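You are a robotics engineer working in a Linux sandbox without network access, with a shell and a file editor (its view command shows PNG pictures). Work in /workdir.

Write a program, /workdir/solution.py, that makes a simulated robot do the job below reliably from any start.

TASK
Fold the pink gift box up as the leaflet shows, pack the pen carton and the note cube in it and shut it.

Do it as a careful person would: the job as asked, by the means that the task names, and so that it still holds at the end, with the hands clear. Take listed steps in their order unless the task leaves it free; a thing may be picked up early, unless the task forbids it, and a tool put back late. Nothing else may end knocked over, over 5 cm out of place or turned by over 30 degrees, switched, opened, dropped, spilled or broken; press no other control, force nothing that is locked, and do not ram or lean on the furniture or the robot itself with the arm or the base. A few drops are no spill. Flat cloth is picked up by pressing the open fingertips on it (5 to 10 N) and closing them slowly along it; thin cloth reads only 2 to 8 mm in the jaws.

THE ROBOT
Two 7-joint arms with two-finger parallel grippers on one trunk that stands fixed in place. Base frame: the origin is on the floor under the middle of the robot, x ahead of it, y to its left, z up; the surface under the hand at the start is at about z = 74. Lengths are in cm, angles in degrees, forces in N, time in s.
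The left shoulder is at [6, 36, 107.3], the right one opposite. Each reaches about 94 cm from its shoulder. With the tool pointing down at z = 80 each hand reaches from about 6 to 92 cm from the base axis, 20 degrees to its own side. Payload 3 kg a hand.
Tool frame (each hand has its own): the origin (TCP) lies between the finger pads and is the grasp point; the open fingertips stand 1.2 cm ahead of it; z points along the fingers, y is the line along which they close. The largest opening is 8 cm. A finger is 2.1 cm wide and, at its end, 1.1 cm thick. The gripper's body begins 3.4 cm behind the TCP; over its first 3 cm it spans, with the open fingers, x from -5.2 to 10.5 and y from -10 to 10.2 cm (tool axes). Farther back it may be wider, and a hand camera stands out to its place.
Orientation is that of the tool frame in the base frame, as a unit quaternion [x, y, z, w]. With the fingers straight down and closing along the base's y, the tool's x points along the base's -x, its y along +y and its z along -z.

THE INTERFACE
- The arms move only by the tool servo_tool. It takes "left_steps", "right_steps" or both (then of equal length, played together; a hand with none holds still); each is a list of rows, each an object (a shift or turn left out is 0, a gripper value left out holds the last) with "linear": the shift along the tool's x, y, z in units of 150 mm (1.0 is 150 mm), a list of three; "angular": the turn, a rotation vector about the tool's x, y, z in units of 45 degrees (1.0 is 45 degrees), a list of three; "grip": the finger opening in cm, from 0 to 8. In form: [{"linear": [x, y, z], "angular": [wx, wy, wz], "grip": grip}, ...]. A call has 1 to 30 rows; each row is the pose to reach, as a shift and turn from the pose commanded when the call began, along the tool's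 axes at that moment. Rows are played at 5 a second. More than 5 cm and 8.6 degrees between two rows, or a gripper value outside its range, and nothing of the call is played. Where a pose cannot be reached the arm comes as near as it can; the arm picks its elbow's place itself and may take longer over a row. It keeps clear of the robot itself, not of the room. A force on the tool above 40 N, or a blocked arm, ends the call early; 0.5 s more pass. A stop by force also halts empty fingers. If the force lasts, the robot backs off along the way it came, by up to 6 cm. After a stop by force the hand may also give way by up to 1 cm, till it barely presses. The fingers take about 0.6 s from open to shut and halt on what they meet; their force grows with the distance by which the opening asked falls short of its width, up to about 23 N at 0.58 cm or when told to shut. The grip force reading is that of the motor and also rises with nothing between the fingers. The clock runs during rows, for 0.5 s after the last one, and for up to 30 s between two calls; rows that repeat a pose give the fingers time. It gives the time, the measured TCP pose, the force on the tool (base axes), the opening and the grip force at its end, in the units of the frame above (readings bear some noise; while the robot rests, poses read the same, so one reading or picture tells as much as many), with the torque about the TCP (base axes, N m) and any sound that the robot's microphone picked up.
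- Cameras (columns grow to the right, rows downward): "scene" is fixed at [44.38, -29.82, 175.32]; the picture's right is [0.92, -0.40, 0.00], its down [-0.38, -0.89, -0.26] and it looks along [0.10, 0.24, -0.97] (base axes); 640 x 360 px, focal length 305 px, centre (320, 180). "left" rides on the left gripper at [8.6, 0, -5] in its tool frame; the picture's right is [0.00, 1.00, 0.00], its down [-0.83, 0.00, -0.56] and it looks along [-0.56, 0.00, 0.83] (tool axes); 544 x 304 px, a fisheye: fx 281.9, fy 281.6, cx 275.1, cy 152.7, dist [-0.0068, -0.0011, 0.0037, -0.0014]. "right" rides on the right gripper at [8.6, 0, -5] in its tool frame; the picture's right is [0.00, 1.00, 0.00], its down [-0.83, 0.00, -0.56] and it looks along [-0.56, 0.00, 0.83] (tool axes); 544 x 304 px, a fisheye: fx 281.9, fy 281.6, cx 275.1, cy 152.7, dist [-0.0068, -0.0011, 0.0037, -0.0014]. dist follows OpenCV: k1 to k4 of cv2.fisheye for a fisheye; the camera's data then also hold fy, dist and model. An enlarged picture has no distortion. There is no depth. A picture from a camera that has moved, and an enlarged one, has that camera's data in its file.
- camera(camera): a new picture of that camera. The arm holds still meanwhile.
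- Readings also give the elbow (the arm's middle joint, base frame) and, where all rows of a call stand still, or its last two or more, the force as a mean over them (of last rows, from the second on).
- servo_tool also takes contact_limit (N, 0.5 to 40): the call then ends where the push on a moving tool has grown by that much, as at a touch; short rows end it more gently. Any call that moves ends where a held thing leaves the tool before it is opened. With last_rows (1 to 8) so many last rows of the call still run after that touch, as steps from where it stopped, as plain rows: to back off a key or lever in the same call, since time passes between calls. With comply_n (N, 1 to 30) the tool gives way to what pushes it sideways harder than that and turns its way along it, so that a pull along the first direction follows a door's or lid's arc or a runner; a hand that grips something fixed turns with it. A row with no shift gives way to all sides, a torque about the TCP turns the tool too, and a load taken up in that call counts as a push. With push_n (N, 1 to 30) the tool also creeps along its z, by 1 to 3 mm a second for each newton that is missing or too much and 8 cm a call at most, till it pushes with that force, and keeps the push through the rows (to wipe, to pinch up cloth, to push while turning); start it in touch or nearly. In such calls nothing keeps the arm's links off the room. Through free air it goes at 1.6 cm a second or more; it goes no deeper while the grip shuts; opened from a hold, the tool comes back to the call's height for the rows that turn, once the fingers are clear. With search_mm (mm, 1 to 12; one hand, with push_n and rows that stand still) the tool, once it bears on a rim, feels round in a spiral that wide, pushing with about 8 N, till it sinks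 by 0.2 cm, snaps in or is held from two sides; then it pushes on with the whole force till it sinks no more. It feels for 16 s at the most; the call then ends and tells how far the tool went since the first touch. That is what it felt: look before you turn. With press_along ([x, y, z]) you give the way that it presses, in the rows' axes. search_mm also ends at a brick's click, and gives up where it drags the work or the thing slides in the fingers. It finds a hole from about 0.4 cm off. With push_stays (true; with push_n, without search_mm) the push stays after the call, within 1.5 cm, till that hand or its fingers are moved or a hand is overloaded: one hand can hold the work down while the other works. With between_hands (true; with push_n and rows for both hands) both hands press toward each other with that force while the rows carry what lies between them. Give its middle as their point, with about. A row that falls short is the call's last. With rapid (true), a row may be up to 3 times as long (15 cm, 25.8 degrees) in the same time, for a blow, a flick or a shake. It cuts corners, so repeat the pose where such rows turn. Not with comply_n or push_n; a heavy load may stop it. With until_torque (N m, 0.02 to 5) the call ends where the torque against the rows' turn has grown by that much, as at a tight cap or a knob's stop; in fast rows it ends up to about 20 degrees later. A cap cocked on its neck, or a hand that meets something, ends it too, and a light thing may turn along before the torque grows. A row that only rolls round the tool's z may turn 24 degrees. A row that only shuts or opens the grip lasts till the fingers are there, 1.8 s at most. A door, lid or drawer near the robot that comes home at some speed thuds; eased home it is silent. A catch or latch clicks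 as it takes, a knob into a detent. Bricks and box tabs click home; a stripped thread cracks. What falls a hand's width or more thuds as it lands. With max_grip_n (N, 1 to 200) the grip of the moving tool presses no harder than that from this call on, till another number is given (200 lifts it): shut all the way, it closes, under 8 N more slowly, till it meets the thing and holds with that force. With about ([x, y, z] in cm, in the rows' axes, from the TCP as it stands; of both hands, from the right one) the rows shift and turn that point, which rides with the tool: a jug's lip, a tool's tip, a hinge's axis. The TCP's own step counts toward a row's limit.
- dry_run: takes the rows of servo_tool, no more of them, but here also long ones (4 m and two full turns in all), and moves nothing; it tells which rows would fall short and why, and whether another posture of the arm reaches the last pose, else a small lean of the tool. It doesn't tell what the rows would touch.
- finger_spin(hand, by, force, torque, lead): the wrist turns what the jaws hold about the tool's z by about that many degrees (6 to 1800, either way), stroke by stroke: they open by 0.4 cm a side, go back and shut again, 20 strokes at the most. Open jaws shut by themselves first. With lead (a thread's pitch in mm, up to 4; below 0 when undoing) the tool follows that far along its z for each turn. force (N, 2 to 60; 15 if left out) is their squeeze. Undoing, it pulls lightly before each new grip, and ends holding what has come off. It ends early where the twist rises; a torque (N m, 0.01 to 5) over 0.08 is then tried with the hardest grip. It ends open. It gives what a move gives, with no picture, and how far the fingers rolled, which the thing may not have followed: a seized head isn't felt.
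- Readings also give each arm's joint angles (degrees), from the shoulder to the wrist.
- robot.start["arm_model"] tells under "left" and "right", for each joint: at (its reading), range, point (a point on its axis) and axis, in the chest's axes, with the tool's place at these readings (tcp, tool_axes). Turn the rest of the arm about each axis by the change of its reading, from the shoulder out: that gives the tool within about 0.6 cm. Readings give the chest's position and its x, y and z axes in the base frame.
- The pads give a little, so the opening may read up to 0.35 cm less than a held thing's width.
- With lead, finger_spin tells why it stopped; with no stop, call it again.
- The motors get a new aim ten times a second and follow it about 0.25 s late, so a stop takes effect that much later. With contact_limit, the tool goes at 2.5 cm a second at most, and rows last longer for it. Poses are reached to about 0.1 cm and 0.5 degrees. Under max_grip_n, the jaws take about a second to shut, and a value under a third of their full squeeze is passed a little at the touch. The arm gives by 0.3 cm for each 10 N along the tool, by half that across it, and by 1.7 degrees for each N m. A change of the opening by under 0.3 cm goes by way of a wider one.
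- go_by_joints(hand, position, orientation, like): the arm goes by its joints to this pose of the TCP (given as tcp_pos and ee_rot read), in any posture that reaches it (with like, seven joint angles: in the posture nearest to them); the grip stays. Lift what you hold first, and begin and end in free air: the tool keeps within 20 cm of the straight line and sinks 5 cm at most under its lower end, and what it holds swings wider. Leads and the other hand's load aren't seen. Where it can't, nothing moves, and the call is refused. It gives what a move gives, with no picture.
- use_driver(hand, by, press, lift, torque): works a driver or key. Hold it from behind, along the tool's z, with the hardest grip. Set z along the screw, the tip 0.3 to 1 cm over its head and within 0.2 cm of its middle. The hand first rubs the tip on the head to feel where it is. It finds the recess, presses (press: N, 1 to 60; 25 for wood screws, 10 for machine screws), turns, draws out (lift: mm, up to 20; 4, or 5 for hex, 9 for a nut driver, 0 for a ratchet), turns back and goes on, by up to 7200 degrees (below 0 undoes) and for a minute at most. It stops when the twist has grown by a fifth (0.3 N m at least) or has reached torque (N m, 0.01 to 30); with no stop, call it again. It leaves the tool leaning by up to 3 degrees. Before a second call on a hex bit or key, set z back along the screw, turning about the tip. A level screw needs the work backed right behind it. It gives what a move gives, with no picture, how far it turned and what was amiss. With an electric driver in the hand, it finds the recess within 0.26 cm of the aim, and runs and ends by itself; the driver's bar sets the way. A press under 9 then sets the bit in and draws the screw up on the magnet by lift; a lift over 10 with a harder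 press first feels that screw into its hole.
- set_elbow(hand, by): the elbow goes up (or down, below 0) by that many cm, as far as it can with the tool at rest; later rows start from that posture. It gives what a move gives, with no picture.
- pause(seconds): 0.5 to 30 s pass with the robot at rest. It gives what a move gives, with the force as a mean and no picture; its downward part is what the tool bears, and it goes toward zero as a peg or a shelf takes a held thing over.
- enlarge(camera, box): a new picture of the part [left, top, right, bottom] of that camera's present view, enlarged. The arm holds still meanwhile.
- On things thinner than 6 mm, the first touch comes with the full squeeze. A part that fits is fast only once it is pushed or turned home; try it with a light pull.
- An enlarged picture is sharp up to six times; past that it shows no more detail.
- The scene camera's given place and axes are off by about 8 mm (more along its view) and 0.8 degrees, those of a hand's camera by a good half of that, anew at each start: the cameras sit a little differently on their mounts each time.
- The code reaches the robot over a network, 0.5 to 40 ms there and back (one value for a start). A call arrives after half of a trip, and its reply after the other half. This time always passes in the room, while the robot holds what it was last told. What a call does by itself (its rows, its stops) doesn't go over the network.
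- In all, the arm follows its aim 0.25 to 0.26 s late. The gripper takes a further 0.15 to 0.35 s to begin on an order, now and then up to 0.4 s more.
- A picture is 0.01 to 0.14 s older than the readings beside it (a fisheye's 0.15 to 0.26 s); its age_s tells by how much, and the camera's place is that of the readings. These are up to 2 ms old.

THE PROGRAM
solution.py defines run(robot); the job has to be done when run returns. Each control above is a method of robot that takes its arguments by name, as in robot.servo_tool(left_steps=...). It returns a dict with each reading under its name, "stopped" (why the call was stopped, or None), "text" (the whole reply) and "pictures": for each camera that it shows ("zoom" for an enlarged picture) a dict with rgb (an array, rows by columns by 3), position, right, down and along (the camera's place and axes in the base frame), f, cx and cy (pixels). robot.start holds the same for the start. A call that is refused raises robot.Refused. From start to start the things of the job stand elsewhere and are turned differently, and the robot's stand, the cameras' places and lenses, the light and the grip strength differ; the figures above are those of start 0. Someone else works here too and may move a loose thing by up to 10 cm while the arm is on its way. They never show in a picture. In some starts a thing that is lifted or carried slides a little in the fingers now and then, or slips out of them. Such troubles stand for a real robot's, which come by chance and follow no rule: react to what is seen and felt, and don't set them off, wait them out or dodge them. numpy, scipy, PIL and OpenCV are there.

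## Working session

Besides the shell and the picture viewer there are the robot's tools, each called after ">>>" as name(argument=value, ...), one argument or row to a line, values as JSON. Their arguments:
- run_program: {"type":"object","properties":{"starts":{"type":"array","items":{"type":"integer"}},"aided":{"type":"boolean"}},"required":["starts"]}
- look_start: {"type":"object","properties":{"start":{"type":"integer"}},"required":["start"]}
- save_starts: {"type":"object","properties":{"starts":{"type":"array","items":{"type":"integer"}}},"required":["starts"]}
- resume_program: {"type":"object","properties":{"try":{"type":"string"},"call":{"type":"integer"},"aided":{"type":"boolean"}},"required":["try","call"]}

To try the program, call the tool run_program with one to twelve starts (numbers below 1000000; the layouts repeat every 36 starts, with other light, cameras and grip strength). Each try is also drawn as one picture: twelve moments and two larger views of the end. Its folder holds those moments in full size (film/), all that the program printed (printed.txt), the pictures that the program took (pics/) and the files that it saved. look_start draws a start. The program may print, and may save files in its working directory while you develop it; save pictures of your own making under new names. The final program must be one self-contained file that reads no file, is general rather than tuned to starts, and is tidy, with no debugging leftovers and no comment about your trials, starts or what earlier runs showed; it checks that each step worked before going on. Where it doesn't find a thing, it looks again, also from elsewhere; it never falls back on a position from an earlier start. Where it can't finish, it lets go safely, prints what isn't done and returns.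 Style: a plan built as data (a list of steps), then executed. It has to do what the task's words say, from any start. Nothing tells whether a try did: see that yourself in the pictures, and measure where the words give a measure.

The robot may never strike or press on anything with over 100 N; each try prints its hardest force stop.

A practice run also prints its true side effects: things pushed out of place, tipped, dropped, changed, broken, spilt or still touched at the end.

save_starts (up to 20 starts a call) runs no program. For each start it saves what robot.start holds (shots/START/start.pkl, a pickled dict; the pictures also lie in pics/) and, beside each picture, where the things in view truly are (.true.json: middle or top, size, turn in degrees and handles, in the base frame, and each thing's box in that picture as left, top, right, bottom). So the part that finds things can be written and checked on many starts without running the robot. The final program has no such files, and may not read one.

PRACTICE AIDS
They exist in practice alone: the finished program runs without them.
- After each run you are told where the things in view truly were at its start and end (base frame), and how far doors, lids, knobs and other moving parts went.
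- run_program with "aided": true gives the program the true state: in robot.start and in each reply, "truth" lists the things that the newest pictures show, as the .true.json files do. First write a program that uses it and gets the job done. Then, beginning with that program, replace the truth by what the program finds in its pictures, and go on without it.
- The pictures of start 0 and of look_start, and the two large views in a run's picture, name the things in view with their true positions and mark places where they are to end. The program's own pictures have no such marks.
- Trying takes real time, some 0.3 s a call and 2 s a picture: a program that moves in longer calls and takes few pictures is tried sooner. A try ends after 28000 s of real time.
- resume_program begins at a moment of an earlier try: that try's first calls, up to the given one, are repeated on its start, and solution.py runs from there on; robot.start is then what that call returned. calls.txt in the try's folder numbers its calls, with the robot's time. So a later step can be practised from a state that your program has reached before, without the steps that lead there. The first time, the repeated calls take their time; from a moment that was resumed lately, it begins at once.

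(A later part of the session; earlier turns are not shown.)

>>> run_program(
  starts=[51,71,60,61,63,65,68,69,70],
  aided=true,
)

```text
start 51: the program ran to its end; ended at 259 s after 125 calls; force stops 1, the hardest at 40 N; side effects: desk set front is still touched; picture: runs/092_start51/film.png
truly, at the start (base frame, cm): pink gift box middle [54.7, 2.2, 74.1], turned -70.0 degrees; pen carton middle [52.6, 32.2, 74.8], turned 158.0 degrees; pink gift box inside top [55.1, 2.4, 74.3], turned -70.0 degrees; note cube middle [43.8, -20.5, 75.2], turned 89.0 degrees; pink gift box right inner wall middle [61.3, -15.3, 74.1], turned to 0.0 degrees (shut 90.0, open 0.0); pink gift box right wall top middle [60.2, -12.5, 74.1], turned to 0.0 degrees (shut 90.0, open 0.0); pink gift box right front ear middle [51.0, -12.1, 74.1], turned to -0.0 degrees (shut 90.0, open 0.0); pink gift box right outer wall middle [59.1, -9.6, 74.1], turned to -0.0 degrees (shut 90.0, open 0.0); pink gift box right back ear middle [66.9, -6.1, 74.1], turned to 0.0 degrees (shut 90.0, open 0.0); pink gift box left back ear middle [58.5, 16.5, 74.1], turned to 0.0 degrees (shut 90.0, open 0.0); pink gift box left inner wall middle [48.2, 19.8, 74.1], turned to 0.0 degrees (shut 90.0, open 0.0); pink gift box left wall top middle [49.3, 16.9, 74.1], turned to 0.0 degrees (shut 90.0, open 0.0); pink gift box left lid wing middle [67.2, 18.3, 74.1], turned to 0.0 degrees (shut 90.0, open 0.0); pink gift box left outer wall middle [50.4, 14.1, 74.1], turned to -0.0 degrees (shut 90.0, open 0.0); pink gift box front wall middle [46.7, -0.8, 74.1], turned to 0.0 degrees (shut 90.0, open 0.0); pink gift box back wall middle [62.9, 5.3, 74.1], turned to -0.0 degrees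 (shut 90.0, open 0.0)
truly, at the end (base frame, cm): pink gift box middle [55.1, -0.1, 74.2], turned -90.0 degrees; pen carton middle [52.0, 38.4, 74.8], turned -180.0 degrees; pink gift box inside top [55.5, -0.1, 74.3], turned -90.0 degrees; note cube middle [54.5, -38.9, 75.2], turned 90.0 degrees; pink gift box right front ear middle [49.0, -12.2, 76.8], turned to -0.9 degrees (shut 90.0, open 0.0); pink gift box front wall middle [49.1, -0.1, 76.9], turned to 87.9 degrees (shut 90.0, open 0.0); pink gift box right outer wall middle [55.0, -12.7, 74.2], turned to 0.1 degrees (shut 90.0, open 0.0); pink gift box right wall top middle [55.0, -15.8, 74.2], turned to -0.3 degrees (shut 90.0, open 0.0); pink gift box right inner wall middle [55.0, -18.8, 74.2], turned to 0.3 degrees (shut 90.0, open 0.0); pink gift box right back ear middle [61.6, -12.2, 76.7], turned to -1.2 degrees (shut 90.0, open 0.0); pink gift box back wall middle [61.6, -0.1, 76.8], turned to 76.7 degrees (shut 90.0, open 0.0); pink gift box right lid wing middle [63.5, -10.8, 85.3], turned to 0.1 degrees (shut 90.0, open 0.0); pink gift box lid middle [63.5, -0.1, 85.1], turned to 1.0 degrees (shut 90.0, open 0.0); pink gift box left front ear middle [49.0, 12.0, 76.8], turned to -0.9 degrees (shut 90.0, open 0.0); pink gift box left outer wall middle [55.1, 12.5, 74.2], turned to 0.3 degrees (shut 90.0, open 0.0); pink gift box left back ear middle [61.6, 12.0, 76.7], turned to -1.2 degrees (shut 90.0, open 0.0)
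truly, parts that move: pink gift box right inner wall turns from 90 (shut) to 0 (open) degrees: 0 at the start, 0 to 0.4 on the way, 0.3 at the end; pink gift box right wall top turns from 90 (shut) to 0 (open) degrees: 0 at the start, -0.3 to 0 on the way, -0.3 at the end; pink gift box right front ear turns from 90 (shut) to 0 (open) degrees: -0 at the start, -8.9 to -0 on the way, -0.9 at the end; pink gift box right outer wall turns from 90 (shut) to 0 (open) degrees: -0 at the start, -0 to 0.2 on the way, 0.1 at the end; pink gift box right back ear turns from 90 (shut) to 0 (open) degrees: 0 at the start, -5.2 to 0.1 on the way, -1.2 at the end; pink gift box left back ear turns from 90 (shut) to 0 (open) degrees: 0 at the start, -1.2 to 3.1 on the way, -1.2 at the end; pink gift box left inner wall turns from 90 (shut) to 0 (open) degrees: 0 at the start, 0 to 0.1 on the way, 0.1 at the end; pink gift box left wall top turns from 90 (shut) to 0 (open) degrees: 0 at the start, 0 to 0.1 on the way, 0.1 at the end
FAILED hold the box with the right hand the hand was blocked

start 71: the program ran to its end; ended at 880 s after 403 calls; force stops 0; side effects: none; picture: runs/092_start71/film.png
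truly, at the start (base frame, cm): pink gift box middle [46.3, 7.2, 74.1], turned -55.0 degrees; pen carton middle [44.6, 39.0, 74.8], turned -176.0 degrees; pink gift box inside top [46.6, 7.4, 74.3], turned -55.0 degrees; note cube middle [42.3, -15.6, 75.2], turned -54.0 degrees; pink gift box right inner wall middle [57.0, -8.2, 74.1], turned to 0.0 degrees (shut 90.0, open 0.0); pink gift box right wall top middle [55.2, -5.7, 74.1], turned to 0.0 degrees (shut 90.0, open 0.0); pink gift box right outer wall middle [53.5, -3.2, 74.1], turned to -0.0 degrees (shut 90.0, open 0.0); pink gift box right back ear middle [60.2, 2.1, 74.1], turned to 0.0 degrees (shut 90.0, open 0.0); pink gift box right front ear middle [46.2, -7.6, 74.1], turned to -0.0 degrees (shut 90.0, open 0.0); pink gift box left lid wing middle [54.3, 25.9, 74.1], turned to 0.0 degrees (shut 90.0, open 0.0); pink gift box right lid wing middle [66.6, 8.3, 74.1], turned to 0.0 degrees (shut 90.0, open 0.0); pink gift box back wall middle [53.4, 12.1, 74.1], turned to -0.0 degrees (shut 90.0, open 0.0); pink gift box front wall middle [39.2, 2.2, 74.1], turned to 0.0 degrees (shut 90.0, open 0.0); pink gift box tuck flap middle [67.0, 21.6, 74.1], turned to -0.0 degrees (shut 90.0, open 0.0); pink gift box left back ear middle [46.3, 22.0, 74.1], turned to 0.0 degrees (shut 90.0, open 0.0); pink gift box lid middle [60.3, 17.0, 74.1], turned to -0.0 degrees (shut 90.0, open 0.0)
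truly, at the end (base frame, cm): pink gift box middle [56.6, 4.0, 74.1], turned -90.0 degrees; pen carton middle [53.8, 3.9, 75.1], turned 89.0 degrees; pink gift box inside top [57.0, 4.0, 74.3], turned -90.0 degrees; note cube middle [59.1, 3.7, 75.5], turned -90.0 degrees; pink gift box left lid wing middle [56.4, 12.5, 81.4], turned to 94.2 degrees (shut 90.0, open 0.0); pink gift box right lid wing middle [56.4, -4.5, 81.4], turned to 94.7 degrees (shut 90.0, open 0.0); pink gift box left wall top middle [56.6, 13.5, 79.7], turned to 81.3 degrees (shut 90.0, open 0.0); pink gift box right wall top middle [56.6, -5.5, 79.7], turned to 81.4 degrees (shut 90.0, open 0.0); pink gift box left outer wall middle [56.6, 13.8, 76.9], turned to 89.6 degrees (shut 90.0, open 0.0); pink gift box right outer wall middle [56.6, -5.9, 76.9], turned to 89.6 degrees (shut 90.0, open 0.0); pink gift box right inner wall middle [56.6, -5.1, 77.0], turned to 97.8 degrees (shut 90.0, open 0.0); pink gift box tuck flap middle [50.6, 4.0, 85.8], turned to 45.9 degrees (shut 90.0, open 0.0); header sign middle [48.5, -47.5, 78.8], turned 0.0 degrees; pink gift box lid middle [57.7, 4.0, 83.0], turned to 53.4 degrees (shut 90.0, open 0.0); sign holder middle [48.5, -47.5, 75.0], turned -90.0 degrees; pink gift box front wall middle [50.7, 4.0, 76.9], turned to 90.3 degrees (shut 90.0, open 0.0)
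truly, parts that move: pink gift box right inner wall turns from 90 (shut) to 0 (open) degrees: 0 at the start, 0 to 110.1 on the way, 97.8 at the end; pink gift box right wall top turns from 90 (shut) to 0 (open) degrees: 0 at the start, -0.2 to 99.5 on the way, 81.4 at the end; pink gift box right outer wall turns from 90 (shut) to 0 (open) degrees: -0 at the start, -0 to 90.4 on the way, 89.6 at the end; pink gift box right back ear turns from 90 (shut) to 0 (open) degrees: 0 at the start, -4.9 to 139.9 on the way, 89.5 at the end; pink gift box right front ear turns from 90 (shut) to 0 (open) degrees: -0 at the start, -8 to 136.7 on the way, 89.5 at the end; pink gift box left lid wing turns from 90 (shut) to 0 (open) degrees: 0 at the start, -0.1 to 172 on the way, 94.2 at the end; pink gift box right lid wing turns from 90 (shut) to 0 (open) degrees: 0 at the start, -0.7 to 172 on the way, 94.7 at the end; pink gift box back wall turns from 90 (shut) to 0 (open) degrees: -0 at the start, -0 to 137.8 on the way, 91.4 at the end
FAILED shut the lid the tuck flap does not go in

start 60: the program ran to its end; ended at 716 s after 334 calls; force stops 0; side effects: none; picture: runs/092_start60/film.png
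truly, at the start (base frame, cm): pink gift box middle [52.9, 0.0, 74.1], turned -99.0 degrees; pen carton middle [50.4, 31.3, 74.8], turned -60.0 degrees; pink gift box inside top [53.3, -0.1, 74.3], turned -99.0 degrees; note cube middle [62.5, -31.4, 75.2], turned 45.0 degrees; pink gift box right inner wall middle [49.9, -18.5, 74.1], turned to 0.0 degrees (shut 90.0, open 0.0); pink gift box right wall top middle [50.4, -15.5, 74.1], turned to 0.0 degrees (shut 90.0, open 0.0); pink gift box right outer wall middle [50.9, -12.5, 74.1], turned to -0.0 degrees (shut 90.0, open 0.0); pink gift box left inner wall middle [55.9, 18.5, 74.1], turned to 0.0 degrees (shut 90.0, open 0.0); pink gift box right back ear middle [59.4, -13.3, 74.1], turned to 0.0 degrees (shut 90.0, open 0.0); pink gift box left wall top middle [55.4, 15.5, 74.1], turned to 0.0 degrees (shut 90.0, open 0.0); pink gift box left front ear middle [46.5, 13.3, 74.1], turned to -0.0 degrees (shut 90.0, open 0.0); pink gift box left outer wall middle [55.0, 12.4, 74.1], turned to -0.0 degrees (shut 90.0, open 0.0); pink gift box right front ear middle [42.6, -10.6, 74.1], turned to -0.0 degrees (shut 90.0, open 0.0); pink gift box right lid wing middle [68.3, -13.4, 74.1], turned to 0.0 degrees (shut 90.0, open 0.0); pink gift box left back ear middle [63.3, 10.6, 74.1], turned to 0.0 degrees (shut 90.0, open 0.0); pink gift box back wall middle [61.5, -1.4, 74.1], turned to -0.0 degrees (shut 90.0, open 0.0)
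truly, at the end (base frame, cm): pink gift box left wall top middle [54.1, 9.5, 79.7], turned to 81.1 degrees (shut 90.0, open 0.0); pink gift box right wall top middle [54.3, -9.5, 79.7], turned to 81.2 degrees (shut 90.0, open 0.0); pink gift box left outer wall middle [54.1, 9.9, 76.9], turned to 89.6 degrees (shut 90.0, open 0.0); pink gift box right outer wall middle [54.3, -9.8, 76.9], turned to 89.6 degrees (shut 90.0, open 0.0); pink gift box left inner wall middle [54.1, 9.2, 77.1], turned to 98.1 degrees (shut 90.0, open 0.0); pink gift box right inner wall middle [54.3, -9.1, 77.1], turned to 98.0 degrees (shut 90.0, open 0.0); pink gift box right lid wing middle [54.2, -8.5, 77.4], turned to 95.5 degrees (shut 90.0, open 0.0); pink gift box lid middle [54.2, 0.0, 79.4], turned to 90.9 degrees (shut 90.0, open 0.0); pink gift box front wall middle [48.2, 0.0, 76.9], turned to 89.0 degrees (shut 90.0, open 0.0); pink gift box back wall middle [60.0, 0.1, 76.9], turned to 91.4 degrees (shut 90.0, open 0.0); header sign middle [58.5, -57.5, 78.8], turned 0.0 degrees; sign holder middle [58.5, -57.5, 75.0], turned -90.0 degrees; hook ticket middle [70.6, 55.0, 77.0], turned -90.0 degrees; crayon box middle [59.1, 63.5, 79.7], turned -84.0 degrees; hook ticket middle [74.2, 55.0, 77.0], turned -90.0 degrees; ticket holder middle [74.1, 55.0, 74.9], turned -90.0 degrees
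truly, parts that move: pink gift box right inner wall turns from 90 (shut) to 0 (open) degrees: 0 at the start, 0 to 110.3 on the way, 98 at the end; pink gift box right wall top turns from 90 (shut) to 0 (open) degrees: 0 at the start, -0.3 to 99.5 on the way, 81.2 at the end; pink gift box right outer wall turns from 90 (shut) to 0 (open) degrees: -0 at the start, -0 to 90.4 on the way, 89.6 at the end; pink gift box left inner wall turns from 90 (shut) to 0 (open) degrees: 0 at the start, 0 to 109.7 on the way, 98.1 at the end; pink gift box right back ear turns from 90 (shut) to 0 (open) degrees: 0 at the start, -3.8 to 138.9 on the way, 89.5 at the end; pink gift box left wall top turns from 90 (shut) to 0 (open) degrees: 0 at the start, -0.1 to 98.6 on the way, 81.1 at the end; pink gift box left front ear turns from 90 (shut) to 0 (open) degrees: -0 at the start, -8.8 to 114.3 on the way, 89.5 at the end; pink gift box left outer wall turns from 90 (shut) to 0 (open) degrees: -0 at the start, -0 to 90 on the way, 89.6 at the end

start 61: the program ran to its end; ended at 686 s after 318 calls; force stops 0; side effects: none; picture: runs/092_start61/film.png
truly, at the start (base frame, cm): pink gift box middle [46.1, 1.3, 74.1], turned -88.0 degrees; pen carton middle [50.9, 35.6, 74.8], turned -154.0 degrees; pink gift box inside top [46.5, 1.3, 74.3], turned -88.0 degrees; note cube middle [54.8, -27.7, 75.2], turned -168.0 degrees; pink gift box left inner wall middle [45.6, 20.0, 74.1], turned to 0.0 degrees (shut 90.0, open 0.0); pink gift box right lid wing middle [63.7, -8.9, 74.1], turned to 0.0 degrees (shut 90.0, open 0.0); pink gift box right back ear middle [55.0, -10.6, 74.1], turned to 0.0 degrees (shut 90.0, open 0.0); pink gift box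 left wall top middle [45.7, 17.0, 74.1], turned to 0.0 degrees (shut 90.0, open 0.0); pink gift box left back ear middle [54.3, 13.6, 74.1], turned to 0.0 degrees (shut 90.0, open 0.0); pink gift box left outer wall middle [45.8, 13.9, 74.1], turned to -0.0 degrees (shut 90.0, open 0.0); pink gift box right inner wall middle [46.6, -17.4, 74.1], turned to 0.0 degrees (shut 90.0, open 0.0); pink gift box right wall top middle [46.6, -14.4, 74.1], turned to 0.0 degrees (shut 90.0, open 0.0); pink gift box right outer wall middle [46.5, -11.3, 74.1], turned to -0.0 degrees (shut 90.0, open 0.0); pink gift box left lid wing middle [63.1, 12.5, 74.1], turned to 0.0 degrees (shut 90.0, open 0.0); pink gift box lid middle [63.3, 1.8, 74.1], turned to -0.0 degrees (shut 90.0, open 0.0); pink gift box left front ear middle [37.3, 13.2, 74.1], turned to -0.0 degrees (shut 90.0, open 0.0)
truly, at the end (base frame, cm): pink gift box left wall top middle [51.5, 9.1, 79.7], turned to 80.5 degrees (shut 90.0, open 0.0); pink gift box right wall top middle [51.5, -10.0, 79.7], turned to 80.4 degrees (shut 90.0, open 0.0); pink gift box left outer wall middle [51.5, 9.4, 76.9], turned to 89.6 degrees (shut 90.0, open 0.0); pink gift box right outer wall middle [51.5, -10.3, 76.9], turned to 89.6 degrees (shut 90.0, open 0.0); pink gift box left inner wall middle [51.5, 8.7, 77.1], turned to 98.6 degrees (shut 90.0, open 0.0); pink gift box right inner wall middle [51.5, -9.6, 77.1], turned to 98.7 degrees (shut 90.0, open 0.0); pink gift box right lid wing middle [51.4, -9.0, 77.4], turned to 95.2 degrees (shut 90.0, open 0.0); header sign middle [53.5, -52.5, 78.8], turned 0.0 degrees; pink gift box lid middle [51.5, -0.4, 79.4], turned to 90.9 degrees (shut 90.0, open 0.0); pink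 gift box front wall middle [45.5, -0.4, 76.9], turned to 89.0 degrees (shut 90.0, open 0.0); sign holder middle [53.5, -52.5, 75.0], turned -90.0 degrees; pink gift box back wall middle [57.3, -0.5, 76.9], turned to 91.4 degrees (shut 90.0, open 0.0); square bagged notepad middle [51.5, -64.0, 79.6], turned -90.0 degrees; small bagged notepad middle [47.5, -64.0, 78.4], turned -90.0 degrees; small bagged notepad middle [43.5, -64.0, 78.4], turned -90.0 degrees; square bagged notepad middle [55.5, -64.0, 79.6], turned -90.0 degrees
truly, parts that move: pink gift box left inner wall turns from 90 (shut) to 0 (open) degrees: 0 at the start, 0 to 110 on the way, 98.6 at the end; pink gift box right lid wing turns from 90 (shut) to 0 (open) degrees: 0 at the start, 0 to 172 on the way, 95.2 at the end; pink gift box right back ear turns from 90 (shut) to 0 (open) degrees: 0 at the start, -3.8 to 135.7 on the way, 89.5 at the end; pink gift box left wall top turns from 90 (shut) to 0 (open) degrees: 0 at the start, 0 to 97.8 on the way, 80.5 at the end; pink gift box left back ear turns from 90 (shut) to 0 (open) degrees: 0 at the start, -1.1 to 107.4 on the way, 89.5 at the end; pink gift box left outer wall turns from 90 (shut) to 0 (open) degrees: -0 at the start, -0 to 90 on the way, 89.6 at the end; pink gift box right inner wall turns from 90 (shut) to 0 (open) degrees: 0 at the start, 0 to 109.5 on the way, 98.7 at the end; pink gift box right wall top turns from 90 (shut) to 0 (open) degrees: 0 at the start, -0.4 to 99.3 on the way, 80.4 at the end

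start 63: the program ran to its end; ended at 691 s after 320 calls; force stops 0; side effects: none; picture: runs/092_start63/film.png
truly, at the start (base frame, cm): pink gift box middle [48.7, -2.9, 74.1], turned -85.0 degrees; pen carton middle [70.8, 22.3, 74.8], turned 55.0 degrees; pink gift box inside top [49.1, -2.8, 74.3], turned -85.0 degrees; note cube middle [56.3, -29.0, 75.2], turned 87.0 degrees; pink gift box right inner wall middle [50.2, -21.5, 74.1], turned to 0.0 degrees (shut 90.0, open 0.0); pink gift box right wall top middle [50.0, -18.5, 74.1], turned to 0.0 degrees (shut 90.0, open 0.0); pink gift box right outer wall middle [49.7, -15.4, 74.1], turned to -0.0 degrees (shut 90.0, open 0.0); pink gift box right back ear middle [58.2, -14.2, 74.1], turned to 0.0 degrees (shut 90.0, open 0.0); pink gift box left lid wing middle [65.1, 9.2, 74.1], turned to 0.0 degrees (shut 90.0, open 0.0); pink gift box right front ear middle [41.2, -15.6, 74.1], turned to -0.0 degrees (shut 90.0, open 0.0); pink gift box left back ear middle [56.3, 9.9, 74.1], turned to 0.0 degrees (shut 90.0, open 0.0); pink gift box left inner wall middle [47.3, 15.8, 74.1], turned to 0.0 degrees (shut 90.0, open 0.0); pink gift box right lid wing middle [66.8, -12.2, 74.1], turned to 0.0 degrees (shut 90.0, open 0.0); pink gift box left wall top middle [47.5, 12.8, 74.1], turned to 0.0 degrees (shut 90.0, open 0.0); pink gift box left outer wall middle [47.8, 9.7, 74.1], turned to -0.0 degrees (shut 90.0, open 0.0); pink gift box back wall middle [57.4, -2.2, 74.1], turned to -0.0 degrees (shut 90.0, open 0.0)
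truly, at the end (base frame, cm): pink gift box left wall top middle [52.8, 9.7, 79.7], turned to 81.2 degrees (shut 90.0, open 0.0); pink gift box right wall top middle [52.9, -9.3, 79.7], turned to 80.9 degrees (shut 90.0, open 0.0); pink gift box left outer wall middle [52.8, 10.0, 76.9], turned to 89.6 degrees (shut 90.0, open 0.0); pink gift box left inner wall middle [52.8, 9.3, 77.1], turned to 98.0 degrees (shut 90.0, open 0.0); pink gift box right outer wall middle [52.9, -9.7, 76.9], turned to 89.6 degrees (shut 90.0, open 0.0); pink gift box right inner wall middle [52.9, -8.9, 77.1], turned to 98.3 degrees (shut 90.0, open 0.0); pink gift box right lid wing middle [53.0, -8.3, 77.4], turned to 94.9 degrees (shut 90.0, open 0.0); pink gift box lid middle [53.0, 0.2, 79.4], turned to 91.8 degrees (shut 90.0, open 0.0); pink gift box front wall middle [47.0, 0.2, 76.9], turned to 89.8 degrees (shut 90.0, open 0.0); pink gift box back wall middle [58.8, 0.2, 76.9], turned to 90.5 degrees (shut 90.0, open 0.0); header sign middle [53.5, -57.5, 78.8], turned 0.0 degrees; sign holder middle [53.5, -57.5, 75.0], turned -90.0 degrees; hook ticket middle [65.6, 55.0, 77.0], turned -90.0 degrees; hook ticket middle [69.2, 55.0, 77.0], turned -90.0 degrees; crayon box middle [54.1, 63.5, 79.7], turned -84.0 degrees; ticket holder middle [69.1, 55.0, 74.9], turned -90.0 degrees
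truly, parts that move: pink gift box right inner wall turns from 90 (shut) to 0 (open) degrees: 0 at the start, 0 to 110.5 on the way, 98.3 at the end; pink gift box right wall top turns from 90 (shut) to 0 (open) degrees: 0 at the start, -0.3 to 99.4 on the way, 80.9 at the end; pink gift box right outer wall turns from 90 (shut) to 0 (open) degrees: -0 at the start, -0.1 to 90.4 on the way, 89.6 at the end; pink gift box right back ear turns from 90 (shut) to 0 (open) degrees: 0 at the start, -4 to 136.8 on the way, 89.5 at the end; pink gift box left lid wing turns from 90 (shut) to 0 (open) degrees: 0 at the start, 0 to 172 on the way, 94 at the end; pink gift box right front ear turns from 90 (shut) to 0 (open) degrees: -0 at the start, -7.4 to 144.1 on the way, 89.5 at the end; pink gift box left back ear turns from 90 (shut) to 0 (open) degrees: 0 at the start, -1.1 to 107.7 on the way, 89.5 at the end; pink gift box left inner wall turns from 90 (shut) to 0 (open) degrees: 0 at the start, 0 to 109.7 on the way, 98 at the end

start 65: the program ran to its end; ended at 713 s after 332 calls; force stops 0; side effects: none; picture: runs/092_start65/film.png
truly, at the start (base frame, cm): pink gift box middle [53.3, 4.2, 74.1], turned -72.0 degrees; pen carton middle [72.6, 31.4, 74.8], turned 121.0 degrees; pink gift box inside top [53.7, 4.3, 74.3], turned -72.0 degrees; note cube middle [73.0, -12.4, 75.2], turned -31.0 degrees; pink gift box left inner wall middle [47.6, 22.0, 74.1], turned to 0.0 degrees (shut 90.0, open 0.0); pink gift box left wall top middle [48.5, 19.1, 74.1], turned to 0.0 degrees (shut 90.0, open 0.0); pink gift box left outer wall middle [49.4, 16.2, 74.1], turned to -0.0 degrees (shut 90.0, open 0.0); pink gift box right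 inner wall middle [59.0, -13.6, 74.1], turned to 0.0 degrees (shut 90.0, open 0.0); pink gift box left back ear middle [57.7, 18.3, 74.1], turned to 0.0 degrees (shut 90.0, open 0.0); pink gift box right wall top middle [58.1, -10.7, 74.1], turned to 0.0 degrees (shut 90.0, open 0.0); pink gift box left front ear middle [41.5, 13.1, 74.1], turned to -0.0 degrees (shut 90.0, open 0.0); pink gift box right front ear middle [48.9, -9.9, 74.1], turned to -0.0 degrees (shut 90.0, open 0.0); pink gift box right outer wall middle [57.1, -7.8, 74.1], turned to -0.0 degrees (shut 90.0, open 0.0); pink gift box left lid wing middle [66.5, 19.7, 74.1], turned to 0.0 degrees (shut 90.0, open 0.0); pink gift box back wall middle [61.5, 6.8, 74.1], turned to -0.0 degrees (shut 90.0, open 0.0); pink gift box right back ear middle [65.1, -4.7, 74.1], turned to 0.0 degrees (shut 90.0, open 0.0)
truly, at the end (base frame, cm): pink gift box right wall top middle [54.5, -9.7, 79.7], turned to 80.9 degrees (shut 90.0, open 0.0); pink gift box left wall top middle [54.3, 9.3, 79.7], turned to 80.6 degrees (shut 90.0, open 0.0); pink gift box left outer wall middle [54.3, 9.7, 76.9], turned to 89.6 degrees (shut 90.0, open 0.0); pink gift box right outer wall middle [54.5, -10.0, 76.9], turned to 89.6 degrees (shut 90.0, open 0.0); pink gift box left inner wall middle [54.3, 9.0, 77.1], turned to 98.6 degrees (shut 90.0, open 0.0); pink gift box right inner wall middle [54.5, -9.3, 77.1], turned to 98.3 degrees (shut 90.0, open 0.0); pink gift box right lid wing middle [54.4, -8.7, 77.4], turned to 95.8 degrees (shut 90.0, open 0.0); header sign middle [58.5, -52.5, 78.8], turned 0.0 degrees; pink gift box lid middle [54.4, -0.2, 79.4], turned to 90.9 degrees (shut 90.0, open 0.0); pink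 gift box front wall middle [48.4, -0.2, 76.9], turned to 89.0 degrees (shut 90.0, open 0.0); sign holder middle [58.5, -52.5, 75.0], turned -90.0 degrees; pink gift box back wall middle [60.2, -0.1, 76.9], turned to 91.4 degrees (shut 90.0, open 0.0); square bagged notepad middle [56.5, -64.0, 79.6], turned -90.0 degrees; small bagged notepad middle [48.5, -64.0, 78.4], turned -90.0 degrees; small bagged notepad middle [52.5, -64.0, 78.4], turned -90.0 degrees; square bagged notepad middle [60.5, -64.0, 79.6], turned -90.0 degrees
truly, parts that move: pink gift box left inner wall turns from 90 (shut) to 0 (open) degrees: 0 at the start, 0 to 110.2 on the way, 98.6 at the end; pink gift box left wall top turns from 90 (shut) to 0 (open) degrees: 0 at the start, 0 to 98.8 on the way, 80.6 at the end; pink gift box left outer wall turns from 90 (shut) to 0 (open) degrees: -0 at the start, -0 to 90.1 on the way, 89.6 at the end; pink gift box right inner wall turns from 90 (shut) to 0 (open) degrees: 0 at the start, 0 to 112 on the way, 98.3 at the end; pink gift box left back ear turns from 90 (shut) to 0 (open) degrees: 0 at the start, -1.1 to 109.3 on the way, 89.5 at the end; pink gift box right wall top turns from 90 (shut) to 0 (open) degrees: 0 at the start, -0.3 to 99.4 on the way, 80.9 at the end; pink gift box left front ear turns from 90 (shut) to 0 (open) degrees: -0 at the start, -6.7 to 115.1 on the way, 89.5 at the end; pink gift box right front ear turns from 90 (shut) to 0 (open) degrees: -0 at the start, -6.7 to 140.1 on the way, 89.5 at the end

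start 68: the program ran to its end; ended at 693 s after 323 calls; force stops 0; side effects: none; picture: runs/092_start68/film.png
truly, at the start (base frame, cm): pink gift box middle [55.4, -10.7, 74.1], turned -87.0 degrees; pen carton middle [51.4, 26.5, 74.8], turned -127.0 degrees; pink gift box inside top [55.8, -10.7, 74.3], turned -87.0 degrees; note cube middle [45.5, -38.2, 75.2], turned 71.0 degrees; pink gift box left inner wall middle [54.5, 8.0, 74.1], turned to 0.0 degrees (shut 90.0, open 0.0); pink gift box left wall top middle [54.6, 4.9, 74.1], turned to 0.0 degrees (shut 90.0, open 0.0); pink gift box left outer wall middle [54.8, 1.9, 74.1], turned to -0.0 degrees (shut 90.0, open 0.0); pink gift box left front ear middle [46.3, 1.0, 74.1], turned to -0.0 degrees (shut 90.0, open 0.0); pink gift box left back ear middle [63.3, 1.7, 74.1], turned to 0.0 degrees (shut 90.0, open 0.0); pink gift box front wall middle [46.8, -11.1, 74.1], turned to 0.0 degrees (shut 90.0, open 0.0); pink gift box right inner wall middle [56.2, -29.4, 74.1], turned to 0.0 degrees (shut 90.0, open 0.0); pink gift box right front ear middle [47.4, -23.2, 74.1], turned to -0.0 degrees (shut 90.0, open 0.0); pink gift box right wall top middle [56.1, -26.4, 74.1], turned to 0.0 degrees (shut 90.0, open 0.0); pink gift box back wall middle [64.0, -10.3, 74.1], turned to -0.0 degrees (shut 90.0, open 0.0); pink gift box left lid wing middle [72.1, 0.8, 74.1], turned to 0.0 degrees (shut 90.0, open 0.0); pink gift box right outer wall middle [56.0, -23.3, 74.1], turned to -0.0 degrees (shut 90.0, open 0.0)
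truly, at the end (base frame, cm): pink gift box left wall top middle [54.1, 9.5, 79.7], turned to 81.2 degrees (shut 90.0, open 0.0); pink gift box right wall top middle [54.3, -9.6, 79.7], turned to 81.1 degrees (shut 90.0, open 0.0); pink gift box left outer wall middle [54.1, 9.8, 76.9], turned to 89.6 degrees (shut 90.0, open 0.0); pink gift box right outer wall middle [54.3, -9.9, 76.9], turned to 89.6 degrees (shut 90.0, open 0.0); pink gift box left inner wall middle [54.1, 9.1, 77.1], turned to 98.0 degrees (shut 90.0, open 0.0); pink gift box right inner wall middle [54.3, -9.2, 77.1], turned to 98.0 degrees (shut 90.0, open 0.0); pink gift box right lid wing middle [54.3, -8.5, 77.4], turned to 96.2 degrees (shut 90.0, open 0.0); pink gift box lid middle [54.3, -0.1, 79.4], turned to 91.6 degrees (shut 90.0, open 0.0); pink gift box front wall middle [48.3, -0.1, 76.9], turned to 89.8 degrees (shut 90.0, open 0.0); pink gift box back wall middle [60.1, 0.0, 76.9], turned to 90.7 degrees (shut 90.0, open 0.0); hook ticket middle [70.6, 50.0, 77.0], turned -90.0 degrees; crayon box middle [59.1, 58.5, 79.7], turned -84.0 degrees; hook ticket middle [74.2, 50.0, 77.0], turned -90.0 degrees; ticket holder middle [74.1, 50.0, 74.9], turned -90.0 degrees; header sign middle [58.5, -62.5, 78.8], turned 0.0 degrees; hook ticket middle [77.8, 50.0, 77.0], turned -90.0 degrees
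truly, parts that move: pink gift box left inner wall turns from 90 (shut) to 0 (open) degrees: 0 at the start, 0 to 108.5 on the way, 98 at the end; pink gift box left wall top turns from 90 (shut) to 0 (open) degrees: 0 at the start, 0 to 98.6 on the way, 81.2 at the end; pink gift box left outer wall turns from 90 (shut) to 0 (open) degrees: -0 at the start, -0 to 90.2 on the way, 89.6 at the end; pink gift box left front ear turns from 90 (shut) to 0 (open) degrees: -0 at the start, -8.2 to 121.8 on the way, 89.5 at the end; pink gift box left back ear turns from 90 (shut) to 0 (open) degrees: 0 at the start, -1.1 to 109 on the way, 89.5 at the end; pink gift box front wall turns from 90 (shut) to 0 (open) degrees: 0 at the start, 0 to 140.1 on the way, 89.8 at the end; pink gift box right inner wall turns from 90 (shut) to 0 (open) degrees: 0 at the start, 0 to 109 on the way, 98 at the end; pink gift box right front ear turns from 90 (shut) to 0 (open) degrees: -0 at the start, -8.2 to 141.2 on the way, 89.5 at the end

start 69: the program ran to its end; ended at 700 s after 334 calls; force stops 0; side effects: none; picture: runs/092_start69/film.png
truly, at the start (base frame, cm): pink gift box middle [62.9, 4.7, 74.1], turned -134.0 degrees; pen carton middle [73.8, 40.8, 74.8], turned -73.0 degrees; pink gift box inside top [63.1, 4.4, 74.3], turned -134.0 degrees; note cube middle [63.9, -26.3, 75.2], turned -30.0 degrees; pink gift box right lid wing middle [67.8, -15.0, 74.1], turned to 0.0 degrees (shut 90.0, open 0.0); pink gift box right back ear middle [60.6, -9.9, 74.1], turned to 0.0 degrees (shut 90.0, open 0.0); pink gift box right inner wall middle [49.8, -8.7, 74.1], turned to 0.0 degrees (shut 90.0, open 0.0); pink gift box right wall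 top middle [51.9, -6.6, 74.1], turned to 0.0 degrees (shut 90.0, open 0.0); pink gift box right outer wall middle [54.1, -4.3, 74.1], turned to -0.0 degrees (shut 90.0, open 0.0); pink gift box lid middle [75.2, -7.2, 74.1], turned to -0.0 degrees (shut 90.0, open 0.0); pink gift box tuck flap middle [81.0, -12.9, 74.1], turned to -0.0 degrees (shut 90.0, open 0.0); pink gift box back wall middle [69.1, -1.3, 74.1], turned to -0.0 degrees (shut 90.0, open 0.0); pink gift box left front ear middle [65.1, 19.3, 74.1], turned to -0.0 degrees (shut 90.0, open 0.0); pink gift box front wall middle [56.7, 10.7, 74.1], turned to 0.0 degrees (shut 90.0, open 0.0); pink gift box right front ear middle [48.3, 1.9, 74.1], turned to -0.0 degrees (shut 90.0, open 0.0); header sign middle [63.5, -57.5, 78.8], turned 0.0 degrees
truly, at the end (base frame, cm): pink gift box right wall top middle [54.3, -9.9, 79.7], turned to 81.7 degrees (shut 90.0, open 0.0); pink gift box left wall top middle [54.3, 9.1, 79.7], turned to 80.4 degrees (shut 90.0, open 0.0); pink gift box right outer wall middle [54.3, -10.2, 76.9], turned to 89.6 degrees (shut 90.0, open 0.0); pink gift box left outer wall middle [54.3, 9.5, 76.9], turned to 89.6 degrees (shut 90.0, open 0.0); pink gift box right inner wall middle [54.3, -9.5, 77.0], turned to 97.5 degrees (shut 90.0, open 0.0); pink gift box left inner wall middle [54.3, 8.8, 77.1], turned to 98.7 degrees (shut 90.0, open 0.0); pink gift box right lid wing middle [54.2, -8.9, 77.4], turned to 95.2 degrees (shut 90.0, open 0.0); pink gift box lid middle [54.3, -0.4, 79.4], turned to 90.9 degrees (shut 90.0, open 0.0); pink gift box front wall middle [48.3, -0.4, 76.9], turned to 89.1 degrees (shut 90.0, open 0.0); pink gift box tuck flap middle [48.6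, -0.4, 76.8], turned to 88.6 degrees (shut 90.0, open 0.0); pink gift box back wall middle [60.1, -0.4, 76.9], turned to 91.4 degrees (shut 90.0, open 0.0); header sign middle [63.5, -57.5, 78.8], turned 0.0 degrees; sign holder middle [63.5, -57.5, 75.0], turned -90.0 degrees; hook ticket middle [75.6, 55.0, 77.0], turned -90.0 degrees; crayon box middle [64.1, 63.5, 79.7], turned -84.0 degrees
truly, parts that move: pink gift box right lid wing turns from 90 (shut) to 0 (open) degrees: 0 at the start, -1 to 172 on the way, 95.2 at the end; pink gift box right back ear turns from 90 (shut) to 0 (open) degrees: 0 at the start, -4.2 to 136.7 on the way, 89.5 at the end; pink gift box right inner wall turns from 90 (shut) to 0 (open) degrees: 0 at the start, 0 to 107.4 on the way, 97.5 at the end; pink gift box right wall top turns from 90 (shut) to 0 (open) degrees: 0 at the start, -0.3 to 99.2 on the way, 81.7 at the end; pink gift box right outer wall turns from 90 (shut) to 0 (open) degrees: -0 at the start, -0.1 to 90.4 on the way, 89.6 at the end; pink gift box lid turns from 90 (shut) to 0 (open) degrees: -0 at the start, -69.2 to 90.9 on the way, 90.9 at the end; pink gift box tuck flap turns from 90 (shut) to 0 (open) degrees: -0 at the start, -0 to 112.7 on the way, 88.6 at the end; pink gift box back wall turns from 90 (shut) to 0 (open) degrees: -0 at the start, -0 to 137.4 on the way, 91.4 at the end

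start 70: the program ran to its end; ended at 682 s after 323 calls; force stops 0; side effects: none; picture: runs/092_start70/film.png
truly, at the start (base frame, cm): pink gift box middle [54.3, 9.5, 74.1], turned -85.0 degrees; pen carton middle [60.4, 41.7, 74.8], turned -156.0 degrees; pink gift box inside top [54.7, 9.6, 74.3], turned -85.0 degrees; note cube middle [70.4, -8.2, 75.2], turned -147.0 degrees; square bagged notepad middle [56.5, -54.0, 79.6], turned -90.0 degrees; small bagged notepad middle [52.5, -54.0, 78.4], turned -90.0 degrees; square bagged notepad middle [60.5, -54.0, 79.6], turned -90.0 degrees; small bagged notepad middle [48.5, -54.0, 78.4], turned -90.0 degrees; tall bagged notepad middle [64.5, -54.0, 81.2], turned -90.0 degrees; tall bagged notepad middle [68.5, -54.0, 81.2], turned -90.0 degrees; pack holder middle [58.5, -54.0, 75.2], turned -90.0 degrees; pink gift box left inner wall middle [52.8, 28.2, 74.1], turned to 0.0 degrees (shut 90.0, open 0.0); pink gift box left wall top middle [53.0, 25.2, 74.1], turned to 0.0 degrees (shut 90.0, open 0.0); pink gift box left back ear middle [61.8, 22.3, 74.1], turned to 0.0 degrees (shut 90.0, open 0.0); pink gift box left outer wall middle [53.3, 22.1, 74.1], turned to -0.0 degrees (shut 90.0, open 0.0); header sign middle [58.5, -42.5, 78.8], turned 0.0 degrees
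truly, at the end (base frame, cm): pink gift box middle [54.9, 4.9, 74.1], turned -90.0 degrees; pen carton middle [52.9, 5.1, 75.1], turned 90.0 degrees; pink gift box inside top [55.3, 4.9, 74.3], turned -90.0 degrees; note cube middle [66.4, -34.2, 75.2], turned -180.0 degrees; header sign middle [58.7, -42.1, 78.8], turned 0.0 degrees; sign holder middle [58.5, -42.5, 75.0], turned -90.0 degrees; tall bagged notepad middle [64.5, -54.0, 81.2], turned -90.0 degrees; tall bagged notepad middle [68.5, -54.0, 81.2], turned -90.0 degrees; square bagged notepad middle [60.5, -54.0, 79.6], turned -90.0 degrees; square bagged notepad middle [56.5, -54.0, 79.6], turned -90.0 degrees; pack holder middle [58.5, -54.0, 75.2], turned -90.0 degrees; pink gift box left wall top middle [54.9, 14.4, 79.7], turned to 80.3 degrees (shut 90.0, open 0.0); pink gift box left lid wing middle [63.7, 13.4, 85.4], turned to 95.0 degrees (shut 90.0, open 0.0); small bagged notepad middle [52.5, -54.0, 78.4], turned -90.0 degrees; leaflet middle [91.3, -38.5, 87.3], turned -74.0 degrees; pink gift box left outer wall middle [55.0, 14.8, 76.9], turned to 89.5 degrees (shut 90.0, open 0.0)
truly, parts that move: pink gift box left inner wall turns from 90 (shut) to 0 (open) degrees: 0 at the start, 0 to 108.5 on the way, 98.8 at the end; pink gift box left wall top turns from 90 (shut) to 0 (open) degrees: 0 at the start, 0 to 98.6 on the way, 80.3 at the end; pink gift box left back ear turns from 90 (shut) to 0 (open) degrees: 0 at the start, -1.2 to 108.2 on the way, 89.5 at the end; pink gift box left outer wall turns from 90 (shut) to 0 (open) degrees: -0 at the start, -0 to 90 on the way, 89.5 at the end; pink gift box left front ear turns from 90 (shut) to 0 (open) degrees: -0 at the start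, -9 to 114.5 on the way, 89.5 at the end; pink gift box front wall turns from 90 (shut) to 0 (open) degrees: 0 at the start, 0 to 140.5 on the way, 87.5 at the end; pink gift box right front ear turns from 90 (shut) to 0 (open) degrees: -0 at the start, -9 to 129.4 on the way, 89.5 at the end; pink gift box right inner wall turns from 90 (shut) to 0 (open) degrees: 0 at the start, 0 to 109.7 on the way, 97.7 at the end
FAILED pack the note cube the note cube cannot be picked up
```

```bash
cd /workdir; dev/s.sh 9 | cut -c1-250 | grep -v "places\|== 0 \|== 4 "
```

```text
runs/092_start51
 ! INJECT True
== 9 hold the box with the right hand after call 115 t=238.7 box(47.2, -0.5, -90.0, 0) lbe=-1 lfe=-1 llw=1 rbe=-1 rfe=-1
  #116 r(22.0,-8.0,20.0) g4.0 
  #117 r(7.0,-9.0,13.0) g4.0 
  #118 r(7.0,-7.0,7.8) g4.0 
    fit_box [47.1 -0.5 -90.6] err [-0.1 0 -0.6] share 0.95 {}
  #120 r(7.0,-6.2,2.5) g4.0 
  #121 r(7.0,-6.2,2.5) g0.26 
  #122 r(7.0,-5.9,2.7) g0.26 box(47.2, -0.6, -91.0, 1) bw=78 fw=87
  #123 r(7.0,-5.9,2.7) g0.26 
  #124 r(7.1,-5.9,2.7) g0.26 box(55.1, -0.1, -90.0, 1) 
! #125 r(7.0,-5.9,2.6) g0.26 J[-24  44  47 132 -63  21 -18] stopped in row 2 (right hand): the force on the tool passed its limit at 40 N (the readings are from after the stop); the commanded pose is now the me box(55.1, -0.1, -90.0, 0) 
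FAILED 9 hold the box with the right hand Blocked('the hand was blocked') 

runs/092_start60
 ! INJECT False
   ['llw=95', 'rlw=96']
== END 334 716.5 box(54.2, 0.0, -89.0, 0) lbe=90 lfe=90 liw=98 llw=95 low=90 lwt=81 rbe=90 rfe=90 riw=98 rlw=96 row=90 rwt=81
runs/092_start61
 ! INJECT False
   ['llw=94', 'rlw=95']
== END 318 686.3 box(51.5, -0.4, -90.0, 0) lbe=90 lfe=90 liw=99 llw=94 low=90 lwt=80 rbe=90 rfe=90 riw=99 rlw=95 row=90 rwt=80
runs/092_start63
 ! INJECT False
   ['llw=94', 'rlw=95']
== END 320 691.4 box(52.9, 0.2, -90.0, 0) lbe=90 lfe=90 liw=98 llw=94 low=90 lwt=81 rbe=90 rfe=90 riw=98 rlw=95 row=90 rwt=81
runs/092_start65
 ! INJECT False
   ['llw=96', 'rlw=96']
== END 332 713.1 box(54.4, -0.2, -90.0, 0) lbe=90 lfe=90 liw=99 llw=96 low=90 lwt=81 rbe=90 rfe=90 riw=98 rlw=96 row=90 rwt=81
runs/092_start68
 ! INJECT True
   ['llw=95', 'rlw=96']
== END 323 693.0 box(54.2, -0.1, -89.0, 0) lbe=90 lfe=90 liw=98 llw=95 low=90 lwt=81 rbe=90 rfe=90 riw=98 rlw=96 row=90 rwt=81
runs/092_start69
 ! INJECT False
   ['llw=94', 'rlw=95']
== END 334 699.6 box(54.3, -0.4, -90.0, 0) lbe=90 lfe=90 liw=99 llw=94 low=90 lwt=80 rbe=90 rfe=90 riw=98 rlw=95 row=90 rwt=82
runs/092_start70
 ! INJECT False
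2 ! #26 r(24.1,13.2,4.4) g0.0 J[  8  45  13  96 -15  40   2] stopped in row 4 (right hand): the held thing left the tool; the commanded pose is now the measured one 
2 ! #35 r(35.8,10.4,3.9) g0.0 J[  0  38  10 109 -10  34   5] stopped in row 8 (right hand): the held thing left the tool; the commanded pose is now the measured one 
   ['llw=95', 'rlw=96']
== 30 pack the note cube after call 299 t=644.1 box(54.9, 4.9, -90.0, 0) lbe=90 lfe=90 liw=99 llw=95 low=90 lwt=80 rbe=90 rfe=90 riw=98 rlw=96 row=90 rwt=81
  #300 r(39.1,9.1,12.8) g7.96 
  #301 r(39.1,9.1,12.8) g7.96 
    search_item note cube [66.5 -34 0] err [0.1 0.2 0] score 0.78
    fit_item [66.6 -34 0.9] err [0.2 0.2 0.9] share 0.80
  #303 r(39.1,10.4,5.2) g7.96 TOUCH 
  #304 r(39.2,10.5,5.2) g7.96 
  #305 r(39.1,10.4,15.2) g7.96 
  #306 r(38.9,8.8,12.7) g7.96 
  #307 r(38.9,8.8,12.7) g7.96 
    search_item note cube [67 -33.5 0] err [0.6 0.7 0] score 0.77
    fit_item [66.6 -34 0.8] err [0.2 0.2 0.8] share 0.76
  #309 r(39.2,10.3,5.2) g7.96 TOUCH 
  #310 r(39.1,10.3,5.2) g7.96 
  #311 r(39.3,10.0,15.0) g7.96 
  #312 r(39.1,8.7,12.6) g7.96 
  #313 r(39.1,8.7,12.6) g7.96 
    search_item note cube [67 -34 0] err [0.6 0.2 0] score 0.78
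    fit_item [66.6 -34.1 0.6] err [0.2 0.1 0.6] share 0.86
  #315 r(39.2,10.3,5.2) g7.96 TOUCH 
  #316 r(39.2,10.3,5.2) g7.96 
  #317 r(39.4,10.3,15.1) g7.96 
  #318 r(39.2,8.6,12.7) g7.96 
  #319 r(39.2,8.6,12.7) g7.96 
    search_item note cube [67 -34 0] err [0.6 0.2 0] score 0.79
    fit_item [66.5 -34.1 0.7] err [0.1 0.1 0.7] share 0.80
  #321 r(39.2,10.4,5.2) g7.96 TOUCH 
  #322 r(39.2,10.3,5.2) g7.96 
  #323 r(39.2,10.3,15.0) g7.96 
FAILED 30 pack the note cube Failed('the note cube cannot be picked up') 

runs/092_start71
 ! INJECT True
   ['llw=94', 'rlw=95']
== 31 shut the lid after call 322 t=672.7 box(49.4, 4.0, -90.0, 0) lbe=90 lfe=90 liw=98 llw=94 low=90 lwt=81 rbe=90 rfe=90 riw=98 rlw=95 row=90 rwt=81
  #323 l(-0.0,16.2,24.9) g0.01 r(-0.0,-14.2,7.0) g3.98 
  #324 l(-0.1,16.2,12.0) g0.01 r(0.1,-8.1,6.2) g3.98 
  #325 r(-0.1,-6.1,5.7) g3.98 l=-30
  #326 l(0.1,2.0,9.1) F[-2 3 6] g0.01 bw=90 l=54 tf=48
  #327 r(-0.2,-12.1,13.1) g3.98 l=56 tf=46
    fit_box [49.3 4 -90] err [-0.1 0 0] share 0.86 {'lid': 56, 'flap': 47}
  #329 [lF[0 4 4]] r(-0.1,-4.9,9.9) F[-1 -4 0] g4.02 box(49.8, 4.0, -90.0, 0) tf=88
  #330 l(0.2,0.6,7.3) g0.01 r(-0.2,-5.6,6.8) g4.02 box(50.4, 4.0, -90.0, 0) l=77 tf=65
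  #331 r(-0.2,-9.2,4.0) g4.03 tf=50
  #332 l(0.1,0.1,6.3) F[0 1 2] g0.01 TOUCH l=86 tf=38
  #333 [lF[0 1 4]] r(-0.2,-6.7,4.0) g4.03 fw=90 tf=58
    press_lid_home False
  #334 l(-0.2,7.1,21.8) g0.01 r(0.0,-15.1,12.1) g4.03 l=50 tf=50
  #335 r(23.9,-12.2,19.9) g4.03 
  #336 l(-0.0,7.0,21.9) g7.99 
  #339 l(-16.3,4.0,26.9) g7.99 
    lid_stands_open True
  #340 l(-27.1,-5.1,24.0) g7.99 r(26.8,-5.2,24.0) g8.0 
    fit_box [50.4 4 -90.1] err [0.1 0 -0.1] share 0.95 {'lid': 52}
    fit_box [50.5 4 -90] err [0.2 0 0] share 0.73 {'lid': -204}
    fit_box [50.4 4 -90.1] err [0.1 0 -0.1] share 0.79 {'lid': 40}
    fit_box [50.4 4 -90] err [0.1 0 0] share 0.83 {'lid': 65}
  #343 l(0.1,4.3,24.6) g0.02 r(-0.1,-13.9,7.0) g4.03 
  #344 l(0.1,4.6,11.7) g0.02 r(-0.0,-8.0,6.1) g4.03 
  #345 r(0.1,-6.3,5.7) g4.03 
  #346 l(-0.1,1.8,9.3) g0.02 
  #347 r(0.0,-11.8,14.1) g4.03 
    fit_box [50.2 4 -89.8] err [-0.1 0 0.2] share 0.75 {'lid': 54, 'flap': 48}
  #349 r(0.1,-4.5,9.0) g4.03 box(53.2, 3.9, -90.0, 0) l=63 tf=62
  #350 l(-0.0,0.4,7.7) g0.02 r(-0.1,-5.5,6.7) g4.03 box(52.9, 3.9, -90.0, 0) l=76 tf=50
  #351 r(0.1,-8.9,4.0) g4.03 
  #352 l(-0.0,-0.3,6.3) F[0 5 13] g0.02 l=86 tf=37
  #353 [lF[0 4 12]] r(0.0,-6.6,4.1) g4.03 tf=39
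    press_lid_home False
  #354 l(-0.1,6.7,22.2) g0.02 r(0.0,-15.1,10.9) g4.03 box(52.5, 3.9, -90.0, 0) l=53
  #355 r(24.1,-11.8,20.2) g4.03 
  #356 l(-0.0,6.7,22.4) g7.97 
  #359 l(-16.1,4.3,26.8) g7.97 
    lid_stands_open True
  #360 l(-27.0,-4.7,23.8) g7.97 r(27.1,-4.9,24.0) g8.01 
    fit_box [52.6 3.9 -90.6] err [0.1 0 -0.6] share 0.93 {'lid': 54}
    fit_box [52.6 3.9 -90.6] err [0.1 0 -0.6] share 0.94 {'lid': 54}
    fit_box [52.7 3.9 -90.4] err [0.2 0 -0.4] share 0.75 {'lid': 41}
    fit_box [52.7 3.9 -90.4] err [0.2 0 -0.4] share 0.79 {'lid': 118}
  #363 l(-0.3,4.3,25.1) g0.0 r(-0.2,-14.1,7.0) g3.97 
  #364 l(0.2,4.1,12.1) g0.0 r(-0.1,-7.9,6.2) g3.97 
  #365 r(-0.0,-6.4,5.6) g3.97 
  #366 l(-0.1,2.0,8.9) g0.0 
  #367 r(-0.2,-12.2,13.1) g3.97 
    fit_box [52.4 3.9 -90.3] err [-0.1 0 -0.3] share 0.89 {'lid': 55, 'flap': 36}
  #369 r(-0.1,-4.8,9.0) g3.97 box(54.8, 3.9, -90.0, 0) l=63 tf=64
  #370 l(-0.2,0.7,7.4) g0.0 r(0.0,-5.7,6.7) g3.97 l=76 tf=50
  #371 r(0.1,-9.1,4.0) g3.97 
  #372 l(-0.1,0.1,6.3) F[0 1 2] g0.0 TOUCH box(54.4, 3.9, -90.0, 0) l=86 tf=38
  #373 r(0.1,-6.7,3.9) g3.97 tf=44
    press_lid_home False
  #374 l(0.2,7.1,22.0) g0.0 r(0.3,-15.2,11.0) g3.97 l=53 tf=47
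  #375 r(24.2,-12.1,19.8) g3.97 
  #376 l(0.2,7.1,21.9) g8.0 
  #379 l(-16.2,3.7,27.0) g8.0 
    lid_stands_open True
  #380 l(-27.0,-5.1,24.1) g8.0 r(27.1,-5.0,23.9) g7.99 
  #381 r(27.1,-5.1,23.9) g7.99 
    fit_box [54.5 3.9 -90.4] err [0.1 0 -0.4] share 0.94 {'lid': 55}
    fit_box [54.5 3.9 -90.4] err [0.1 0 -0.4] share 0.94 {'lid': 55}
    fit_box [54.5 3.9 -90.3] err [0.1 0 -0.3] share 0.75 {'lid': 41}
    fit_box [54.5 3.9 -90.3] err [0.1 0 -0.3] share 0.77 {'lid': 121}
  #384 l(-0.3,4.3,25.0) g0.0 r(0.0,-13.9,6.9) g4.01 
  #385 l(-0.2,4.1,12.0) g0.0 r(-0.1,-7.9,6.2) g4.01 
  #386 r(0.1,-6.2,5.6) g4.01 box(54.5, 3.9, -89.0, 0) 
  #387 l(-0.0,2.1,9.0) g0.0 
  #388 r(0.1,-12.0,13.0) g4.01 
    fit_box [54.4 3.9 -89.6] err [-0.1 0 -0.6] share 0.88 {'lid': 55, 'flap': 45}
  #390 r(0.1,-4.6,9.1) g4.01 box(57.1, 4.0, -90.0, 0) l=64 tf=61
  #391 l(0.0,0.9,7.3) g0.0 r(0.0,-5.7,6.9) g4.01 box(56.8, 4.0, -90.0, 0) l=77 tf=50
  #392 r(0.0,-9.0,4.1) g4.01 
  #393 l(0.0,0.2,6.3) F[0 1 4] g0.0 TOUCH l=86 tf=38
  #394 r(0.1,-6.7,4.1) g4.01 tf=43
    press_lid_home False
  #395 l(0.1,7.2,22.0) g0.0 r(0.2,-15.1,11.2) g4.01 l=53 tf=46
  #396 r(23.9,-12.0,20.3) g4.01 
  #397 l(0.1,7.0,21.9) g8.03 
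  #400 l(-16.2,4.2,26.5) g8.03 
    lid_stands_open True
  #401 l(-27.3,-4.9,24.0) g8.03 r(26.9,-4.9,24.3) g8.02 
    fit_box [56.7 3.9 -90.3] err [0.1 -0.1 -0.3] share 0.96 {'lid': 55}
    fit_box [56.8 3.9 -90.1] err [0.2 -0.1 -0.1] share 0.76 {'lid': 41}
    fit_box [56.8 3.9 -90.1] err [0.2 -0.1 -0.1] share 0.76 {'lid': 41}
    fit_box [56.8 3.9 -90.2] err [0.2 -0.1 -0.2] share 0.80 {'lid': 118}
FAILED 31 shut the lid Failed('the tuck flap does not go in') 
```

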